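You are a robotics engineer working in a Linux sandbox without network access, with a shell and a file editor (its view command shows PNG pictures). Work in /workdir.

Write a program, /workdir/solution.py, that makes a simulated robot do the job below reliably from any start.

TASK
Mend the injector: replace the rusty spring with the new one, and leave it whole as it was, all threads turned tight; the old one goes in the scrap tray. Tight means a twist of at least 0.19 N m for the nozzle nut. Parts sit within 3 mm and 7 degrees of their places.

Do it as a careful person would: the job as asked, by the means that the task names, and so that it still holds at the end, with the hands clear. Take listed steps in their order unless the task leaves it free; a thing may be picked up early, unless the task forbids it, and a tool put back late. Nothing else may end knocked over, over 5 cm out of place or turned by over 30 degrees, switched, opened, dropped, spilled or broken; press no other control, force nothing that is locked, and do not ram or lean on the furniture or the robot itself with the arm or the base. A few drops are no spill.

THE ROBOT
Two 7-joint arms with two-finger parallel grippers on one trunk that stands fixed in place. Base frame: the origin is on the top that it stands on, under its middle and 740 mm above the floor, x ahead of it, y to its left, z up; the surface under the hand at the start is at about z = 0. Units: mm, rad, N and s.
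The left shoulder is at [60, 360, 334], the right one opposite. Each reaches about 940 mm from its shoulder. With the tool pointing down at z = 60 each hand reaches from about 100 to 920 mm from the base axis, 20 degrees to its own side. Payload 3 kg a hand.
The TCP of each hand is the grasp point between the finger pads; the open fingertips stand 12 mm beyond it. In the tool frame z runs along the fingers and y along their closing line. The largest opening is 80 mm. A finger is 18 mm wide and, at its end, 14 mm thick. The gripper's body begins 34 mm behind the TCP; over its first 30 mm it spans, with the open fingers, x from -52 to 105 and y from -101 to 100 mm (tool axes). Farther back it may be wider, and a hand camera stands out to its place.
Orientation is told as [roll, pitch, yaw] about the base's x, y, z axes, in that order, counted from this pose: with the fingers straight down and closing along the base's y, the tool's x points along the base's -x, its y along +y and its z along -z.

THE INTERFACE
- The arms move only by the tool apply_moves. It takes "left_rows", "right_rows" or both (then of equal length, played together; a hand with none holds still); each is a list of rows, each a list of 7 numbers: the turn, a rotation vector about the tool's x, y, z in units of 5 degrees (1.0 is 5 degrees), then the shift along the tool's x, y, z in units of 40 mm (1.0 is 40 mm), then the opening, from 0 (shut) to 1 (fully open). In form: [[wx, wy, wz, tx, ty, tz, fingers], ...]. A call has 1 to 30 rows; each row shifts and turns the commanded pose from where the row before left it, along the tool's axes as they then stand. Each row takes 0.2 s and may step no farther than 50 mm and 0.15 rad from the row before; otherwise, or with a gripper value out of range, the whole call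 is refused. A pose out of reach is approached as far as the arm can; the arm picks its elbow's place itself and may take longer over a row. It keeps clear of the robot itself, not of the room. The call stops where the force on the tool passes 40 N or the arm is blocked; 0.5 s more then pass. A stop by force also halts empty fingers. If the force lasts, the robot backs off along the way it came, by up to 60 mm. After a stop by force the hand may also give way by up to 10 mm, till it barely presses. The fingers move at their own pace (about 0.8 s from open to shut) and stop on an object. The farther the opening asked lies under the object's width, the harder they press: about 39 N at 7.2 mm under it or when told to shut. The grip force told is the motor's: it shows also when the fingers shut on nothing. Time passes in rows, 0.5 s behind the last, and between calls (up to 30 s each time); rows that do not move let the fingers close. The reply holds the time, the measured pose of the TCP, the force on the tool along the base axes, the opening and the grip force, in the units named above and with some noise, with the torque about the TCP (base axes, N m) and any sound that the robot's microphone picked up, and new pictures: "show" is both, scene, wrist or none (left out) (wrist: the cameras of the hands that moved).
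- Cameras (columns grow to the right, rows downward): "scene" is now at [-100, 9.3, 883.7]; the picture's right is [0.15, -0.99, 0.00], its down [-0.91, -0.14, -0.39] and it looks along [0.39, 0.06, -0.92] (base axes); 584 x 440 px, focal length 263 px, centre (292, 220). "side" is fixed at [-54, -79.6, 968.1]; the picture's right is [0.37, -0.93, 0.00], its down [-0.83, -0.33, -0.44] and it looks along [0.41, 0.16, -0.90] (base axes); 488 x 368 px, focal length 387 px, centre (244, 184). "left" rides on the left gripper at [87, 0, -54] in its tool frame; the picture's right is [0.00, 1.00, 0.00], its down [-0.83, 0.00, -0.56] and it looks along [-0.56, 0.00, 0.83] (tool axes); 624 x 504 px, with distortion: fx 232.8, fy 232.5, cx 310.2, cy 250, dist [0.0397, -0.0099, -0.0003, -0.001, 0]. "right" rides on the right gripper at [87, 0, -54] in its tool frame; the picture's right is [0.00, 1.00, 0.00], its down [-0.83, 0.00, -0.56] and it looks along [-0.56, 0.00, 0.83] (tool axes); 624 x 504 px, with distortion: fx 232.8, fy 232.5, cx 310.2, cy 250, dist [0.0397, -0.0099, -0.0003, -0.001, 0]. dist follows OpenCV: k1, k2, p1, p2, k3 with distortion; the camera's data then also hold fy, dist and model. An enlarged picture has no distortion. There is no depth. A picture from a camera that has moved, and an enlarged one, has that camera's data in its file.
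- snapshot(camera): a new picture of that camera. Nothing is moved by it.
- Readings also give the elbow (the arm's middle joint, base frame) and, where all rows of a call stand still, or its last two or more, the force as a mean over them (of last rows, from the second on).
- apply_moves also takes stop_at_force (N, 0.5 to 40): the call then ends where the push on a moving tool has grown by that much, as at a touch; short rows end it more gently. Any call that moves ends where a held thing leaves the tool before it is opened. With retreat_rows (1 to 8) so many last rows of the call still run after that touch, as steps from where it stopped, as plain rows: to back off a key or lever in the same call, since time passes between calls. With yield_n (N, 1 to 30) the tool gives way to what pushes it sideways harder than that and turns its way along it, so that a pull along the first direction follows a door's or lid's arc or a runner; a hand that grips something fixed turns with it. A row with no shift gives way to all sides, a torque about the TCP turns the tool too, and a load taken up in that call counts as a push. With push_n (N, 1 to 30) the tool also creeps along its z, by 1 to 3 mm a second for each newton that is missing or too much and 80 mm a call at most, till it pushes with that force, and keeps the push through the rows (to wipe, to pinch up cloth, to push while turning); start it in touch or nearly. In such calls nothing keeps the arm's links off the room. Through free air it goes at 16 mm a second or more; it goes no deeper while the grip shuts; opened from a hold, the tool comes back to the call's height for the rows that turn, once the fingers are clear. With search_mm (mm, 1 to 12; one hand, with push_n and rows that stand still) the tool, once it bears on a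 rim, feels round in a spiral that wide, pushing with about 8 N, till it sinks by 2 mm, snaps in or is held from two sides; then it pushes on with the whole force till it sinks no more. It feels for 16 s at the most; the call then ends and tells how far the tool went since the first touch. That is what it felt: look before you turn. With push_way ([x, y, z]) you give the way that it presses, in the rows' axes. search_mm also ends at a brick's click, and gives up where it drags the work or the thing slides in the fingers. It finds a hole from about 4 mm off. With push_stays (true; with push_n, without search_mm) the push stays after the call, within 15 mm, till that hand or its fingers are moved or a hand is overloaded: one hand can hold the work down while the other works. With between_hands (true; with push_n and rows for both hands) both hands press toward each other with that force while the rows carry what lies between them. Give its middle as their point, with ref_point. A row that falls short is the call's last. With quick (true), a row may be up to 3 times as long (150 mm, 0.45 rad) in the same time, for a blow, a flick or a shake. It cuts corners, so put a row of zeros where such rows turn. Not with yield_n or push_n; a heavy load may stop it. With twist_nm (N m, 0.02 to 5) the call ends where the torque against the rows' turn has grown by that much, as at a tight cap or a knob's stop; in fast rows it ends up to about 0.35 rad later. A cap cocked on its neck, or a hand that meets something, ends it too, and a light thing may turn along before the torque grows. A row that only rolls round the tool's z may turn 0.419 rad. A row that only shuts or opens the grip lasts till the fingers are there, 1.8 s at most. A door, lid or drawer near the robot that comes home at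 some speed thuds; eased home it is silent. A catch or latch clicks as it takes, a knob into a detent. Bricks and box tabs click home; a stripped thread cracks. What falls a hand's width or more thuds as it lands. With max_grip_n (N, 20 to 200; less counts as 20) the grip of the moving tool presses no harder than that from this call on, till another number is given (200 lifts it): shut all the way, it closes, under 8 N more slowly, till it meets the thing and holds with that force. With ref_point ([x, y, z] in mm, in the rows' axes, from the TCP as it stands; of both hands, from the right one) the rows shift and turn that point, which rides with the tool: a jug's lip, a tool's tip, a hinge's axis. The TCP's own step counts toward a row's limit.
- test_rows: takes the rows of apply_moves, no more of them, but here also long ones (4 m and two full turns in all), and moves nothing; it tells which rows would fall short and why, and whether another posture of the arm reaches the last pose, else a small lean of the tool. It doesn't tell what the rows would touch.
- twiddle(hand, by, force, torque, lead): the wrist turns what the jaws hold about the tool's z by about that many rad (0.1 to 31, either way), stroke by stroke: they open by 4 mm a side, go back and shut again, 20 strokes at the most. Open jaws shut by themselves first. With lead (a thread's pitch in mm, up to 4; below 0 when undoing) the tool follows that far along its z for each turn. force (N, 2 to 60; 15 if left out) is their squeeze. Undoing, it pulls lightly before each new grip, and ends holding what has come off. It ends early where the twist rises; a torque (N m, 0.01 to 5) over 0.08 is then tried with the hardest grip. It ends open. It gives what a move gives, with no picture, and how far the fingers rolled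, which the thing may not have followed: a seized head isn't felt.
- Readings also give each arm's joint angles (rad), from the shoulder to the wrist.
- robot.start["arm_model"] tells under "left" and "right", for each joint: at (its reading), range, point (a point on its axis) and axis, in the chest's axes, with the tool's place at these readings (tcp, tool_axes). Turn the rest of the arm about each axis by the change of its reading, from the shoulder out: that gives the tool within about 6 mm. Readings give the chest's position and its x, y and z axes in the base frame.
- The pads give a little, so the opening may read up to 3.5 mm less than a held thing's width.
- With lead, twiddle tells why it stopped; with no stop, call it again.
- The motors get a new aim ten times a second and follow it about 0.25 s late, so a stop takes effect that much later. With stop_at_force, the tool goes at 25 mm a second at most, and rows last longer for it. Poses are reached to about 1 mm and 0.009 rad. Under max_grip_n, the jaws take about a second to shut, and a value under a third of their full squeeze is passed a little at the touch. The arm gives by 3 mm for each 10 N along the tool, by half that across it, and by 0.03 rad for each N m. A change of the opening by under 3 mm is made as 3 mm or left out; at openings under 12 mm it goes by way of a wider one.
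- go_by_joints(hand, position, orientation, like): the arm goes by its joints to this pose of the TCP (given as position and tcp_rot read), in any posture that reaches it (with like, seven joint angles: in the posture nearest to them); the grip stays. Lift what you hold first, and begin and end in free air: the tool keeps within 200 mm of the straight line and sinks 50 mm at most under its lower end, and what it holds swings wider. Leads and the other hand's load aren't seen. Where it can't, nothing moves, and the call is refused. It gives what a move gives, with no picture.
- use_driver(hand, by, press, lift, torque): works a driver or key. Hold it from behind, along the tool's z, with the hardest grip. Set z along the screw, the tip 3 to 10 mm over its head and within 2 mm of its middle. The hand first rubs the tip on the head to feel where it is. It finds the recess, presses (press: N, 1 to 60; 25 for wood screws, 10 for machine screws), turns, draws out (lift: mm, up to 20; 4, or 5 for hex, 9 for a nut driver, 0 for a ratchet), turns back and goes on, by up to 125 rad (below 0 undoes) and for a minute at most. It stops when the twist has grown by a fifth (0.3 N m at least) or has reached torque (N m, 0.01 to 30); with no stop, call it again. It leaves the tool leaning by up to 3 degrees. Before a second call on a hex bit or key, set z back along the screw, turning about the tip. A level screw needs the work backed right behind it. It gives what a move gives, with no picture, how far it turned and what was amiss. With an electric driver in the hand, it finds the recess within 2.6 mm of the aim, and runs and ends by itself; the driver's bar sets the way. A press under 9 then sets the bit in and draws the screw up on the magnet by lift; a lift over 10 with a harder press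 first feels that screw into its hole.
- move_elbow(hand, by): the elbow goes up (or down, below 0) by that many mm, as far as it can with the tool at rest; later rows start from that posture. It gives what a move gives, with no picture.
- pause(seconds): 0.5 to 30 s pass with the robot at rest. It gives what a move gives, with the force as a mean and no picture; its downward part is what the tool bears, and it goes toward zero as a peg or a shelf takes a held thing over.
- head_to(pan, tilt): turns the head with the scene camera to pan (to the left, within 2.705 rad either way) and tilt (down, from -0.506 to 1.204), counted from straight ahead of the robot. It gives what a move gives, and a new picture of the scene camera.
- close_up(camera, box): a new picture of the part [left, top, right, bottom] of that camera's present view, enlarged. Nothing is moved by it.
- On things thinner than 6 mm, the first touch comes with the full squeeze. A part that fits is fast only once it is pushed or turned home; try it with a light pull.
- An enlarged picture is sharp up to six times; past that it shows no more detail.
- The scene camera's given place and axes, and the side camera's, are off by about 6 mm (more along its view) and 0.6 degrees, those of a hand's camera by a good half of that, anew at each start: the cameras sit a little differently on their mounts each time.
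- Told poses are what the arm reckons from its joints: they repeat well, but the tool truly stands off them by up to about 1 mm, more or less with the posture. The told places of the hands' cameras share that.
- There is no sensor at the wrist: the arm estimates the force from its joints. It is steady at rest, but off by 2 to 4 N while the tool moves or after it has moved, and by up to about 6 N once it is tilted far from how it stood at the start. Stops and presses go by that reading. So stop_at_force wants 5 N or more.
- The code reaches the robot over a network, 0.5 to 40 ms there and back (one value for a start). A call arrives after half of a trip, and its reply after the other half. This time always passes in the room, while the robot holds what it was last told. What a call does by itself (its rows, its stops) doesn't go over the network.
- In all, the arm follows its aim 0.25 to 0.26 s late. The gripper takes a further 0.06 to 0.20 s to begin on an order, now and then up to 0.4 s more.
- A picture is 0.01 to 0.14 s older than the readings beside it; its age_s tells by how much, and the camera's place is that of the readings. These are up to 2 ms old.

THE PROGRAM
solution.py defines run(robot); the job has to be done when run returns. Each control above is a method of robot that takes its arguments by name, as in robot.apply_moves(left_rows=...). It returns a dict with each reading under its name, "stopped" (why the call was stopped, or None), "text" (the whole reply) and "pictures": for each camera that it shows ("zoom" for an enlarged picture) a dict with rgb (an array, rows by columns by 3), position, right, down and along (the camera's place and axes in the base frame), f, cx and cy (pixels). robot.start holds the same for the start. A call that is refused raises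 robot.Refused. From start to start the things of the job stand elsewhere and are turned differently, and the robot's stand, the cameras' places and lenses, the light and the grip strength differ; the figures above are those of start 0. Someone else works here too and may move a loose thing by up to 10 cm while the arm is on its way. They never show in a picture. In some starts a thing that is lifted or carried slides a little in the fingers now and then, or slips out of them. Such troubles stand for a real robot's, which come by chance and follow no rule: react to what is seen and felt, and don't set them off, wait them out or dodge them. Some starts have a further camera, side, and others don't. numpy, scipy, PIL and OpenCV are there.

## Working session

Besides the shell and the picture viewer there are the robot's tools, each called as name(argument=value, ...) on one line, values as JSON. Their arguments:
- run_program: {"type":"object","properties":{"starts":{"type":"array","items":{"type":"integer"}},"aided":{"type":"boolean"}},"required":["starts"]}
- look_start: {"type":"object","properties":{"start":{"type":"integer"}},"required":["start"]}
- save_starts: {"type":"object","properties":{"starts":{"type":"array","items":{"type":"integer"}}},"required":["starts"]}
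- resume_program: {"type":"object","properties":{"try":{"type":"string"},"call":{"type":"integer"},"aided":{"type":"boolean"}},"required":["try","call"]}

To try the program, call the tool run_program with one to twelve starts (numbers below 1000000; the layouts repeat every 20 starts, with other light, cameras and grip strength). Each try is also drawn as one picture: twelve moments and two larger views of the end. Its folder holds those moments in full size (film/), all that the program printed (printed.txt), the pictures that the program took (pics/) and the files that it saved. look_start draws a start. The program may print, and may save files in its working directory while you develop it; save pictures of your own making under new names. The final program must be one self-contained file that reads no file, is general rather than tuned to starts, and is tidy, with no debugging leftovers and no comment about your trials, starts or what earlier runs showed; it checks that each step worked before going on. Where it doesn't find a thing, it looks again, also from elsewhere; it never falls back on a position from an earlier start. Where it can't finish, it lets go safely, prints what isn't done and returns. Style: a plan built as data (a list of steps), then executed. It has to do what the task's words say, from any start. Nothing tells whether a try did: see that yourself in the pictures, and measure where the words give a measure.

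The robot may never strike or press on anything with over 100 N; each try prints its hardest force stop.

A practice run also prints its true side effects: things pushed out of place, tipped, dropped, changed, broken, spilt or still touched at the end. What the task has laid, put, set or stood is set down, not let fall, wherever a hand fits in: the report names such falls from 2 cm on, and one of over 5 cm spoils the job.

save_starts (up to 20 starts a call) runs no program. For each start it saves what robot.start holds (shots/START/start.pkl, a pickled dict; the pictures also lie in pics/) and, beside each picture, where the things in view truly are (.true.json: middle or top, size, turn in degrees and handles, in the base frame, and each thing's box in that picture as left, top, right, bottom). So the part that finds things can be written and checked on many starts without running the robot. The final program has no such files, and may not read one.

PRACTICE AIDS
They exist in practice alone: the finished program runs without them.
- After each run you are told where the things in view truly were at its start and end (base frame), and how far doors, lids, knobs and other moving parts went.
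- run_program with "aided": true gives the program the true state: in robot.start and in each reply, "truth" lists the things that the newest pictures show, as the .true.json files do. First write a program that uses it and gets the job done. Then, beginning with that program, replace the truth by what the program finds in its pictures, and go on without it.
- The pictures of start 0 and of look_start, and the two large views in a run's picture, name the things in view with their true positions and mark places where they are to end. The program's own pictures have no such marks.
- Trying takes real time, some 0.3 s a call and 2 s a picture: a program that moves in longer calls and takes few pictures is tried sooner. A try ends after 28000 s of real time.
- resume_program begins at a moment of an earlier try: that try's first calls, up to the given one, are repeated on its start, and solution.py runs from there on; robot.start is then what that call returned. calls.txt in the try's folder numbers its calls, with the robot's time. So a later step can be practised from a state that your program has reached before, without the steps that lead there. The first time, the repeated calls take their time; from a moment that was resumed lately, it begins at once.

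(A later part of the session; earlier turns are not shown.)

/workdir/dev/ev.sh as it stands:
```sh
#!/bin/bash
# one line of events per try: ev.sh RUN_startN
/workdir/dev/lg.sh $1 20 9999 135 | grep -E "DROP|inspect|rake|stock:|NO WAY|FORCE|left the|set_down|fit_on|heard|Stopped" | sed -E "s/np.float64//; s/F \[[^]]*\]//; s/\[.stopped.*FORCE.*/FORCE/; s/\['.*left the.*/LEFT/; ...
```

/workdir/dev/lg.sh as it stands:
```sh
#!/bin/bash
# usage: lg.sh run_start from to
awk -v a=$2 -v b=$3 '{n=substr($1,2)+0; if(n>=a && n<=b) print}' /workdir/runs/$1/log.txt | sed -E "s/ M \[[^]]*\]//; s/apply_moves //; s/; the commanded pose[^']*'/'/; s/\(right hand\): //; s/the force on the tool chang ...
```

run_program(starts=[12,2,7,11,14,10,15], aided=true)

```text
start 12: the program ran to its end; ended at 762 s after 233 calls; force stops 0; side effects: none; picture: runs/023_start12/film.png
truly, at the start (base frame, mm): new spring middle [157.0, 228.0, 15.0], turned 114.0 degrees; nozzle nut middle [205.0, 230.0, 126.0], turned -90.0 degrees; scrap tray top [197.0, 41.0, 4.0], turned -174.0 degrees; leaflet middle [493.0, 278.0, 133.0], turned -95.0 degrees; grease tin middle [590.0, -117.0, 30.0], turned -89.0 degrees; cleaner spray can middle [573.0, 705.0, 100.0], turned -94.0 degrees; carton middle [471.0, 606.0, 28.0], turned -88.0 degrees; carton middle [482.0, -131.0, 23.0], turned -93.0 degrees; carton middle [475.0, 710.0, 23.0], turned -95.0 degrees; lapping tin middle [578.0, 617.0, 23.0], turned -91.0 degrees
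truly, at the end (base frame, mm): new spring middle [157.0, 228.0, 15.0], turned 114.0 degrees; spring seat middle [277.0, 238.0, 13.0], turned 5.0 degrees; spring cage middle [278.0, 250.0, 14.0], turned -1.0 degrees; nozzle nut middle [329.0, 203.0, 41.0], turned 74.0 degrees; rusty spring middle [197.0, 44.0, 19.0], turned -25.0 degrees; scrap tray top [197.0, 41.0, 4.0], turned -174.0 degrees; scrap tray middle [197.0, 41.0, 14.0], turned -174.0 degrees; leaflet middle [493.0, 278.0, 133.0], turned -95.0 degrees
DROP spring cage
Taking stock: the spring cage is not in the fingers.
Stopped: there is no free way for the arm. Not done: fit the new spring; fit the spring seat; fit the spring cage; fit the nozzle; set the nozzle nut on its thread; screw the nozzle nut tight; take the hand clear.
real 876 cpu 222 MB 482

start 2: the program ran to its end; ended at 1156 s after 422 calls; force stops 1, the hardest at 40 N; side effects: none; picture: runs/023_start2/film.png
truly, at the start (base frame, mm): new spring middle [766.0, -77.0, 15.0], turned 95.0 degrees; nozzle middle [595.0, -130.0, 164.0], turned 90.0 degrees; nozzle nut middle [595.0, -130.0, 126.0], turned 90.0 degrees; scrap tray top [521.0, 12.0, 4.0], turned 55.0 degrees; scrap tray middle [521.0, 12.0, 14.0], turned 55.0 degrees; leaflet middle [309.0, -225.0, 133.0], turned 93.0 degrees; carton middle [318.0, 231.0, 23.0], turned 87.0 degrees
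truly, at the end (base frame, mm): new spring middle [595.0, -130.0, 111.0], turned 99.0 degrees; nozzle middle [595.0, -130.0, 164.0], turned 45.0 degrees; nozzle nut middle [595.0, -130.0, 126.0], turned 16.0 degrees; rusty spring middle [521.0, 6.0, 19.0], turned 143.0 degrees; scrap tray top [521.0, 12.0, 4.0], turned 55.0 degrees; scrap tray middle [521.0, 12.0, 14.0], turned 55.0 degrees; leaflet middle [309.0, -225.0, 133.0], turned 93.0 degrees
DROP nozzle
Taking stock: the nozzle is not in the fingers.
Taking stock: the new spring is not in the fingers.
DROP spring seat
Taking stock: the spring seat is not in the fingers.
Taking stock: the spring cage is not in the fingers.
DROP spring cage
Taking stock: the spring cage is not in the fingers.
Taking stock: the nozzle is not in the fingers.
The injector is mended.
real 1207 cpu 224 MB 484

start 7: the program ran to its end; ended at 216 s after 38 calls; force stops 0; side effects: none; picture: runs/023_start7/film.png
truly, at the start (base frame, mm): new spring middle [617.0, 44.0, 15.0], turned -22.0 degrees; nozzle middle [595.0, -130.0, 164.0], turned 90.0 degrees; nozzle nut middle [595.0, -130.0, 126.0], turned 90.0 degrees; scrap tray top [727.0, -188.0, 4.0], turned 95.0 degrees; leaflet middle [336.0, -184.0, 133.0], turned 83.0 degrees
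truly, at the end (base frame, mm): new spring middle [617.0, 44.0, 15.0], turned -22.0 degrees; spring cage middle [595.0, -130.0, 120.0], turned 90.0 degrees; nozzle middle [595.0, -130.0, 164.0], turned 90.0 degrees; nozzle nut middle [595.0, -130.0, 132.0], turned -124.0 degrees; scrap tray top [727.0, -188.0, 4.0], turned 95.0 degrees; leaflet middle [336.0, -184.0, 133.0], turned 83.0 degrees; scrap tray middle [727.0, -188.0, 14.0], turned 95.0 degrees
Stopped: the nozzle nut cannot be set down. Not done: unscrew the nozzle nut and set it aside; set the nozzle aside; set the spring cage aside; rest the spring seat on the nut; put the rusty spring in the scrap tray; fit the new spring; fit the spring seat; fit the spring cage; fit the nozzle; set the nozzle nut on its thread; screw the nozzle nut tight; take the hand clear.
real 222 cpu 10 MB 359

start 11: the program ran to its end; ended at 205 s after 38 calls; force stops 0; side effects: none; picture: runs/023_start11/film.png
truly, at the start (base frame, mm): new spring middle [719.0, -77.0, 15.0], turned -63.0 degrees; nozzle middle [595.0, -130.0, 164.0], turned 90.0 degrees; nozzle nut middle [595.0, -130.0, 126.0], turned 90.0 degrees; scrap tray top [703.0, -199.0, 4.0], turned 100.0 degrees; carton middle [329.0, -506.0, 28.0], turned 92.0 degrees; leaflet middle [329.0, -98.0, 133.0], turned 95.0 degrees
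truly, at the end (base frame, mm): new spring middle [719.0, -77.0, 15.0], turned -63.0 degrees; spring cage middle [595.0, -130.0, 120.0], turned 90.0 degrees; nozzle middle [594.0, -130.0, 164.0], turned 90.0 degrees; nozzle nut middle [595.0, -130.0, 132.0], turned 58.0 degrees; scrap tray top [703.0, -199.0, 4.0], turned 100.0 degrees; scrap tray middle [703.0, -199.0, 14.0], turned 100.0 degrees; leaflet middle [329.0, -98.0, 133.0], turned 95.0 degrees
Stopped: the nozzle nut cannot be set down. Not done: unscrew the nozzle nut and set it aside; set the nozzle aside; set the spring cage aside; rest the spring seat on the nut; put the rusty spring in the scrap tray; fit the new spring; fit the spring seat; fit the spring cage; fit the nozzle; set the nozzle nut on its thread; screw the nozzle nut tight; take the hand clear.
real 218 cpu 10 MB 359

start 14: the program ran to its end; ended at 1211 s after 399 calls; force stops 0; side effects: none; picture: runs/023_start14/film.png
truly, at the start (base frame, mm): new spring middle [706.0, -159.0, 15.0], turned -75.0 degrees; nozzle middle [595.0, -130.0, 164.0], turned 90.0 degrees; nozzle nut middle [595.0, -130.0, 126.0], turned 90.0 degrees; scrap tray top [492.0, 128.0, 4.0], turned 53.0 degrees; leaflet middle [347.0, -190.0, 133.0], turned 88.0 degrees; scrap tray middle [492.0, 128.0, 14.0], turned 53.0 degrees
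truly, at the end (base frame, mm): new spring middle [595.0, -130.0, 111.0], turned -74.0 degrees; nozzle middle [595.0, -130.0, 164.0], turned 61.0 degrees; nozzle nut middle [595.0, -130.0, 126.0], turned 17.0 degrees; rusty spring middle [468.0, 143.0, 14.0], turned -131.0 degrees; scrap tray top [492.0, 128.0, 4.0], turned 53.0 degrees; leaflet middle [347.0, -190.0, 133.0], turned 88.0 degrees; scrap tray middle [492.0, 128.0, 14.0], turned 53.0 degrees
DROP nozzle
Taking stock: the nozzle is not in the fingers.
DROP rusty spring
Taking stock: the rusty spring is not in the fingers.
Taking stock: the new spring is not where it was.
DROP spring seat
Taking stock: the spring seat is not in the fingers.
The injector is mended.
real 1270 cpu 264 MB 439

start 10: the program ran to its end; ended at 658 s after 214 calls; force stops 0; side effects: none; picture: runs/023_start10/film.png
truly, at the start (base frame, mm): new spring middle [261.0, 40.0, 15.0], turned 51.0 degrees; nozzle middle [305.0, 130.0, 164.0], turned -90.0 degrees; nozzle nut middle [305.0, 130.0, 126.0], turned -90.0 degrees; scrap tray top [273.0, -106.0, 4.0], turned -72.0 degrees; leaflet middle [558.0, 157.0, 133.0], turned -101.0 degrees; carton middle [571.0, 506.0, 28.0], turned -88.0 degrees; cleaner spray can middle [673.0, 605.0, 100.0], turned -94.0 degrees; carton middle [575.0, 609.0, 23.0], turned -95.0 degrees; lapping tin middle [678.0, 517.0, 23.0], turned -91.0 degrees
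truly, at the end (base frame, mm): new spring middle [261.0, 40.0, 15.0], turned 51.0 degrees; nozzle middle [210.0, 179.0, 20.0], turned -160.0 degrees; nozzle nut middle [89.0, 183.0, 41.0], turned 131.0 degrees; scrap tray top [273.0, -106.0, 4.0], turned -72.0 degrees
DROP nozzle nut
Taking stock: the nozzle nut is not in the fingers.
DROP nozzle nut
Taking stock: the nozzle nut is not in the fingers.
DROP nozzle
Taking stock: the nozzle is not in the fingers.
Taking stock: the nozzle nut is not where it was put.
Stopped: there is no free way for the arm. Not done: rest the spring seat on the nut; put the rusty spring in the scrap tray; fit the new spring; fit the spring seat; fit the spring cage; fit the nozzle; set the nozzle nut on its thread; screw the nozzle nut tight; take the hand clear.
real 726 cpu 117 MB 402

start 15: the program ran to its end; ended at 590 s after 196 calls; force stops 0; side effects: none; picture: runs/023_start15/film.png
truly, at the start (base frame, mm): new spring middle [291.0, -100.0, 15.0], turned -122.0 degrees; nozzle middle [305.0, 30.0, 164.0], turned -90.0 degrees; nozzle nut middle [305.0, 30.0, 126.0], turned -90.0 degrees; scrap tray top [189.0, 40.0, 4.0], turned 98.0 degrees; leaflet middle [567.0, -26.0, 133.0], turned -95.0 degrees; carton middle [571.0, 406.0, 28.0], turned -88.0 degrees; cleaner spray can middle [673.0, 505.0, 100.0], turned -94.0 degrees; lapping tin middle [678.0, 417.0, 23.0], turned -91.0 degrees; carton middle [582.0, -331.0, 23.0], turned -93.0 degrees; carton middle [575.0, 510.0, 23.0], turned -95.0 degrees; grease tin middle [690.0, -317.0, 30.0], turned -89.0 degrees
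truly, at the end (base frame, mm): new spring middle [305.0, 30.0, 111.0], turned -121.0 degrees; nozzle middle [306.0, 30.0, 164.0], turned -119.0 degrees; nozzle nut middle [305.0, 30.0, 126.0], turned 145.0 degrees; rusty spring middle [189.0, 42.0, 19.0], turned -166.0 degrees; scrap tray top [189.0, 40.0, 4.0], turned 98.0 degrees; scrap tray middle [189.0, 40.0, 14.0], turned 98.0 degrees; leaflet middle [567.0, -26.0, 133.0], turned -95.0 degrees
DROP new spring
The injector is mended.
real 590 cpu 54 MB 359
```

```bash
cd /workdir && ls && wc -l src/* && dev/ev.sh 023_start7 | cut -c1-220 | tail -30
```

```text
dev
pics
runs
shots
solution.py
src
start0
   81 src/00_head.py
  145 src/15_shape.py
  144 src/20_view.py
   93 src/25_fit.py
  105 src/27_search.py
  167 src/30_room.py
  186 src/40_arm.py
  731 src/50_job.py
 1652 total
34 set_down;34 rate 'NO WAY', [519, -26, 67, -69, 0], 210, [ -29, 16, 55, 115, -16, 56, -209];34 >> Stopped: the nozzle nut cannot be set down. Not done: unscrew the nozzle nut and set;34 set_down;34 rate 'NO WAY', [519,
```

```bash
cd /workdir && cat src/00_head* src/15_shape* src/30_room*
```

```text
"""Mend the injector: strip it, swap the rusty spring for the new one, build it up again.

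Lengths are in mm, forces in N; yaw and tilt of the hand are in degrees.
"""
import itertools
from collections import Counter
from contextlib import suppress
from dataclasses import dataclass, field
from typing import Callable

import cv2
import numpy as np
from scipy.optimize import least_squares
from scipy.spatial.transform import Rotation

UP = np.array([0.0, 0.0, 1.0])
RISE = np.array([0.0, 0.0, 1.0, 0.0, 0.0])
FINGERS_DOWN = np.diag([-1.0, 1.0, -1.0])
RIM = np.array([[np.cos(angle), np.sin(angle), 0] for angle in np.radians(np.arange(0, 360, 15))])
SAFE_HEIGHT = 350.0


class Trouble(Exception):
    """A step cannot be finished."""


class Lost(Trouble):
    """A part is not where it was believed to be."""


class NoWay(Trouble):
    """The arm cannot get there without touching something."""


def unit(vector):
    return vector / np.linalg.norm(vector, axis=-1, keepdims=True)


def turn(vector):
    return cv2.Rodrigues(np.asarray(vector, float))[0]


def turn_of(matrix):
    return Rotation.from_matrix(matrix).as_rotvec()


def about_z(degrees):
    return turn(np.radians(degrees) * UP)


def turn_between(start, end):
    axis = np.cross(start, end)
    size = np.linalg.norm(axis)
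    return turn(axis / size * np.arctan2(size, start @ end)) if size > 1e-9 else np.eye(3)


def bearing_of(vector):
    return np.degrees(np.arctan2(vector[..., 1], vector[..., 0]))


def wrapped(degrees):
    return (degrees + 180) % 360 - 180


def apart(points, point):
    """Distance as seen from above."""
    return np.linalg.norm(points[..., :2] - point[..., :2], axis=-1)


def at_height(point, z):
    return np.array([point[0], point[1], z], float)


def grid(*axes):
    return np.stack(np.meshgrid(*axes, indexing="ij"), -1).reshape(-1, len(axes)).astype(float)


def spread(reach, step):
    count = int(round(reach / step))
    return np.arange(-count, count + 1) * float(step)


@dataclass
class Shape:
    """A turned part: its outer profile and further visible rings, as (height, radius).

    Its rests are the leans at which it can stand or lie, each with how far off it may be let go to settle there.
    """

    profile: list
    marks: list = field(default_factory=list)
    unseen: list = field(default_factory=list)
    rests: dict = field(default_factory=lambda: {0: 13, 90: 15, 180: 5})

    @property
    def height(self):
        return self.profile[-1][0]

    @property
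    def radius(self):
        return max(radius for _, radius in self.profile)

    def outline(self, eye, pitch=1.0):
        """Points and tangents of the edges seen from eye, all in the part's own frame."""
        points, tangents = [], []
        for z, radius in self.profile + self.marks:
            if (z, radius) not in self.unseen:
                angles = np.linspace(0, 2 * np.pi, max(8, int(2 * np.pi * radius / pitch)), endpoint=False)
                cos, sin = np.cos(angles), np.sin(angles)
                points.append(np.column_stack([radius * cos, radius * sin, z + 0 * cos]))
                tangents.append(np.column_stack([-sin, cos, 0 * cos]))
        for (low, radius), (high, above) in zip(self.profile, self.profile[1:]):
            if radius == above and high - low > 3 and np.hypot(*eye[:2]) > 1.5 * radius:
                heights = np.arange(low + 0.5, high, pitch * 0.6)
                for side in (-1, 1):
                    angle = np.arctan2(eye[1], eye[0]) + side * np.arccos(radius / np.hypot(*eye[:2]))
                    points.append(radius * np.array([np.cos(angle), np.sin(angle), 0]) + heights[:, None] * UP)
                    tangents.append(np.tile(UP, (len(heights), 1)))
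        points, tangents = np.vstack(points), np.vstack(tangents)
        rays = points[:, None] + np.geomspace(0.5, 100, 36)[:, None] * unit(eye - points)[:, None]
        seen = ~self.holds(rays, -0.1).any(1)
        return points[seen], tangents[seen]

    def holds(self, points, margin=0.0):
        heights, radii = np.array(self.profile).T
        radius = np.interp(points[..., 2], heights + 1e-6 * np.arange(len(heights)), radii, -9, -9)
        return np.hypot(points[..., 0], points[..., 1]) < radius + margin

    def resting(self, place):
        """The ways in which it can stand or lie with its middle over a place."""
        for lean in np.radians(list(self.rests)):
            for bearing in RIM if np.sin(lean) > 0.1 else RIM[:1]:
                axis = np.sin(lean) * bearing + np.cos(lean) * UP
                solid = Solid(self, place - self.height / 2 * axis, axis)
                yield Solid(self, solid.foot + (place[2] - solid.base) * UP, axis)


BODY = Shape([(0, 18), (14.7, 18), (16, 17), (16, 15), (26.6, 15), (28, 13.6), (28, 4.6), (34.5, 4.6), (36, 3.4)])
SPRING = Shape([(0, 10), (30, 10)], marks=[(0, 5.6), (30, 5.6)], rests={0: 20, 90: 20})
SEAT = Shape([(0, 3.6), (1, 4.6), (6, 4.6), (6, 10), (12.6, 10), (14, 8.7), (14, 3), (28.4, 3), (30, 1.8)],
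             rests={0: 4, 44: 18, 90: 4, 114: 12})
CAGE = Shape([(0, 14), (47.3, 14), (48, 13.4)], marks=[(18.2, 14), (22, 14), (39.5, 14), (40.4, 14), (48, 4.7)])
NOZZLE = Shape([(0, 13), (12.7, 13), (14, 12), (14, 5), (34, 5), (36, 3.6), (36, 1.5), (39, 0.6)],
               marks=[(8.4, 13)], rests={0: 33, 90: 4, 111: 12})
NUT = Shape([(0, 18.5), (43, 18.5), (43, 19.2), (72, 19.2), (72, 18.5), (79, 18.5), (81, 16.5)],
            marks=[(72.8, 18.5), (75.3, 18.5), (81, 7)], unseen=[(43, 18.5), (43, 19.2), (72, 19.2), (72, 18.5)])


@dataclass
class Solid:
    """A shape at a place: the middle of its foot and the direction of its axis."""

    shape: Shape
    foot: np.ndarray
    axis: np.ndarray = field(default_factory=UP.copy)
    score: float = 0.0

    def at(self, height):
        return self.foot + height * self.axis

    @property
    def middle(self):
        return self.at(self.shape.height / 2)

    @property
    def top(self):
        return self.at(self.shape.height)

    @property
    def base(self):
        """The height of its lowest point."""
        lean = np.radians(self.lean)
        return self.foot[2] + min(z * np.cos(lean) - radius * np.sin(lean) for z, radius in self.shape.profile)

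    @property
    def lean(self):
        return np.degrees(np.arccos(np.clip(self.axis[2], -1, 1)))

    def hull(self, margin=0.0):
        """Points on a cylinder around it."""
        rim = RIM[::2] @ turn_between(UP, self.axis).T * (self.shape.radius + margin)
        return np.vstack([self.at(height) + rim for height in np.linspace(-margin, self.shape.height + margin, 4)])

    def holds(self, points):
        return self.shape.holds((points - self.foot) @ turn_between(UP, self.axis), -0.2)

    def outline(self, view, others=(), pitch=1.0):
        """Points and tangents of the edges that neither other solids nor the fingers hide."""
        axes = turn_between(UP, self.axis)
        points, tangents = self.shape.outline((view.origin - self.foot) @ axes, pitch)
        points, tangents = self.foot + points @ axes.T, tangents @ axes.T
        rays = points[:, None] + np.geomspace(0.7, 110, 40)[:, None] * unit(view.origin - points)[:, None]
        hidden = view.in_hand(rays)
        for other in others:
            hidden |= other.holds(rays)
        seen = ~hidden.any(1) & view.inside(view.project(points))
        return points[seen], tangents[seen]

    def held_in(self, tcp, axes):
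        """A copy in the frame of a tool."""
        return Solid(self.shape, (self.foot - tcp) @ axes, self.axis @ axes)

    def carried(self, tcp, axes):
        """A copy, from the frame of a tool back in that of the base."""
        return Solid(self.shape, tcp + axes @ self.foot, axes @ self.axis)

    def squared(self):
        """In the frame of a tool: as the closing pads turn and centre it, side on or end on."""
        if abs(self.axis[1]) > 0.75:
            return Solid(self.shape, self.foot - self.middle * [0, 1, 0], self.axis)
        height = np.clip(-self.foot @ self.axis, 0, self.shape.height)
        axis = unit(self.axis * [1, 0, 1])
        return Solid(self.shape, self.at(height) * [1, 0, 1] - height * axis, axis)

    def settled(self, floor):
        """A copy that has tipped about its lowest point to the nearest lean at which it can rest on a floor."""
        lean = np.radians(min(self.shape.rests, key=lambda rest: abs(rest - self.lean)))
        axis = np.sin(lean) * about_z(bearing_of(self.axis))[:, 0] + np.cos(lean) * UP
        pivot = min(self.hull(), key=lambda point: point[2])
        foot = pivot + turn_between(self.axis, axis) @ (self.foot - pivot)
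        return Solid(self.shape, foot + (floor - Solid(self.shape, foot, axis).base) * UP, axis)

    def moved(self, pivot, axes, change):
        """A copy, shifted and turned about the pivot along the given axes."""
        spin = turn(axes @ change[3:])
        return Solid(self.shape, pivot + spin @ (self.foot - pivot) + axes @ change[:3], spin @ self.axis)


# ---------------------------------------------------------------- kinematics and clearance

def hand_axes(poses):
    """Tool axes, as columns, of poses (x, y, z, yaw, tilt); the tilt is about the closing line."""
    angles = poses[..., 3:].reshape(-1, 2)
    return (Rotation.from_euler("ZY", angles, degrees=True).as_matrix() @ FINGERS_DOWN).reshape(*poses.shape[:-1], 3, 3)


class Chain:
    """Kinematics of one arm, for many postures at once."""

    def __init__(self, start, hand):
        model = start["arm_model"][hand]
        chest, chest_axes = np.array(start["chest position"]), np.array(start["chest axes"])
        self.at, self.range = np.array(model["at"]), np.array(model["range"])
        self.points = chest + np.array(model["point"]) @ chest_axes
        self.axes = unit(np.array(model["axis"]) @ chest_axes)
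        self.tcp = chest + np.array(model["tcp"]) @ chest_axes
        self.tool_axes = (np.array(model["tool_axes"]) @ chest_axes).T
        self.shoulder = self.points[0]
        self.side = np.sign(self.shoulder[1])
        self.sense = np.sign(self.axes[0, 2])

    def frames(self, joints):
        """Points and axes of the joints, and place and axes of the tool."""
        spin, shift = np.tile(np.eye(3), (len(joints), 1, 1)), np.zeros((len(joints), 3))
        points, axes = [], []
        for point, axis, angle in zip(self.points, self.axes, (joints - self.at).T):
            points.append(spin @ point + shift)
            axes.append(spin @ axis)
            spin = spin @ Rotation.from_rotvec(angle[:, None] * axis).as_matrix()
            shift = points[-1] - spin @ point
        return np.stack(points, 1), np.stack(axes, 1), spin @ self.tcp + shift, spin @ self.tool_axes

    def follow(self, joints, paths):
        """Postures along paths (n, m, 5) by least joint motion, and the worst miss on each path."""
        joints = np.broadcast_to(joints, (len(paths), 7))
        postures, worst = [], np.zeros(len(paths))
        for poses in paths.swapaxes(0, 1):
            wanted = hand_axes(poses)
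            for _ in range(6):
                points, axes, tcp, tool = self.frames(joints)
                miss = np.hstack([(poses[:, :3] - tcp) / 300, turn_of(wanted @ tool.swapaxes(1, 2))])
                if np.quantile(np.abs(miss).max(1), 0.9) < 1e-3:
                    break
                rates = np.concatenate([np.cross(axes, tcp[:, None] - points) / 300, axes], 2)
                pull = np.linalg.solve(rates.swapaxes(1, 2) @ rates + 1e-3 * np.eye(6), miss[..., None])
                joints = joints + np.clip((rates @ pull)[..., 0], -0.4, 0.4)
            postures.append(joints)
            worst = np.maximum(worst, 300 * np.linalg.norm(miss, axis=1))
        return np.stack(postures, 1), worst

    def slack(self, joints):
        """Angle left before a joint meets its end or the elbow stands straight."""
        ends = np.minimum(joints - self.range[:, 0], self.range[:, 1] - joints).min(-1)
        return np.minimum(ends, joints[..., 3] - 0.55)

    def balls(self, joints):
        """Centres (n, k, 3) and radii of balls that cover the links from the elbow to the flange."""
        points, axes, tcp, tool = self.frames(joints)
        elbow, wrist, inner, up = points[:, 3], points[:, 5], -self.side * axes[:, 5], -tool[..., 2]
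        balls = [(wrist + part * (elbow - wrist), 65) for part in np.linspace(0, 1, 9)]
        balls += [(wrist + part * (elbow - wrist) + 80 * inner, 55) for part in (0, 0.12, 0.24, 0.36)]
        balls += [(tcp + 207 * up, 55), ((tcp + 207 * up + wrist) / 2, 55), (tcp + 150 * up, 50)]
        return np.stack([centre for centre, _ in balls], 1), np.array([radius for _, radius in balls])


def skin(xs, ys, zs, pitch):
    """Points on the faces of a box."""
    lines = [np.linspace(low, high, int(np.ceil((high - low) / pitch)) + 1) for low, high in (xs, ys, zs)]
    points = grid(*lines)
    return points[((points == points.min(0)) | (points == points.max(0))).any(1)]


HAND_SKIN = np.vstack([
    skin((-20, 20), (-104, 101), (-47, -34), 14),
    skin((-24, 24), (-104, 101), (-112, -60), 26),
    skin((-52, -30), (-16, 16), (-82, -45), 16),
    [[x, y, z] for y in (-13, 0, 13) for x, z in ((45, -80), (60, -72), (72, -62), (84, -55), (95, -48), (107, -68))],
    skin((-34, 34), (-90, 90), (-150, -110), 30),
    48 * RIM[::2] - 105 * UP,
])
FINGERTIPS = grid([-9, 9], [-14, 14], [12])


def finger_skin(gap):
    one = np.vstack([skin((-9, 9), (0, 14), (-5, 12), 9), skin((-10, 10), (6, 27), (-34, -20), 11)]) + [0, gap / 2, 0]
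    return np.vstack([one, one * [1, -1, 1]])


@dataclass
class Block:
    """An obstacle: an upright box with rounded corners whose front may lean back.

    One that is marked as work is known closely: less room will do, and the hand may go straight down into it.
    """

    centre: np.ndarray
    top: float
    half: tuple = (0.0, 0.0)
    radius: float = 0.0
    yaw: float = 0.0
    lean: float = 0.0
    under: float = -1000.0
    work: bool = False

    def distance(self, points):
        local = (points[..., :2] - self.centre[:2]) @ about_z(self.yaw)[:2, :2]
        back = 0.5 * self.lean * np.minimum(points[..., 2], self.top)
        along, across = np.abs(local[..., 0]) - self.half[0], np.abs(local[..., 1] - back) - self.half[1] + back
        height = np.maximum(points[..., 2] - self.top, self.under - points[..., 2])
        return outside(outside(along, across) - self.radius, height)

    def holds(self, points):
        return self.distance(points) < -2

    def covers(self, points):
        return self.distance(points * [1, 1, 0]) < 0

    def hull(self):
        corners = grid([-self.half[0], self.half[0]], [-self.half[1], self.half[1]], [0, self.top])
        corners[:, 1] += (corners[:, 1] < 0) * self.lean * corners[:, 2]
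        return at_height(self.centre, 0) + corners @ about_z(self.yaw).T


TRUNK = [Block(np.array([-70, 0]), 950, radius=60), Block(np.array([-20, 0]), 150, (25, 0), 45)]


def outside(first, second):
    return np.hypot(np.maximum(first, 0), np.maximum(second, 0)) + np.minimum(np.maximum(first, second), 0)


def room_for_hand(paths, tool_points, blocks, upright):
    """Least distance of the hand and its load from the blocks along each path; what is known closely counts as farther."""
    poses = paths.reshape(-1, 5)
    points = poses[:, None, :3] + np.vstack([HAND_SKIN, tool_points]) @ hand_axes(poses).swapaxes(1, 2)
    least = 3 * (points[:, :len(HAND_SKIN) if upright else None, 2].min(1) - 3)
    for block in blocks:
        close = (block.distance(poses[:, :3]) < 220) & ~(block.covers(poses[:, :3]) & (upright and block.work))
        rows, columns = np.nonzero(close[:, None] & (points[..., 2] < block.top + 35))
        np.minimum.at(least, rows, block.distance(points[rows, columns]) * (1.6 if block.work else 1))
    return least.reshape(paths.shape[:2]).min(1)


def room_for_arm(chain, postures, blocks):
    centres, radii = chain.balls(postures.reshape(-1, 7))
    distances = np.min([centres[..., 2]] + [block.distance(centres) for block in blocks], 0)
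    return (distances - radii).reshape(len(postures), -1).min(1)


def crowding(distance):
    return 400 / np.clip(distance + 2, 5, 37) - 400 / 37 + 12 * np.clip(3 - distance, 0, 6)


def routes(start, goals, hover, height):
    """Corners of ways that go straight up to at least the height, across, and straight down to each goal."""
    corners = np.stack([np.tile(start, (len(goals), 1))] * 2 + [goals] * 2, 1)
    corners[:, 2, 2] += hover
    corners[:, 1:3, 2] = np.maximum(corners[:, 1:3, 2], height)
    return corners


def legs_of(corners):
    return [np.linspace(corners[:, leg], corners[:, leg + 1], count + 1)[1:].swapaxes(0, 1)
            for leg, count in enumerate((6, 20, 9))]
```

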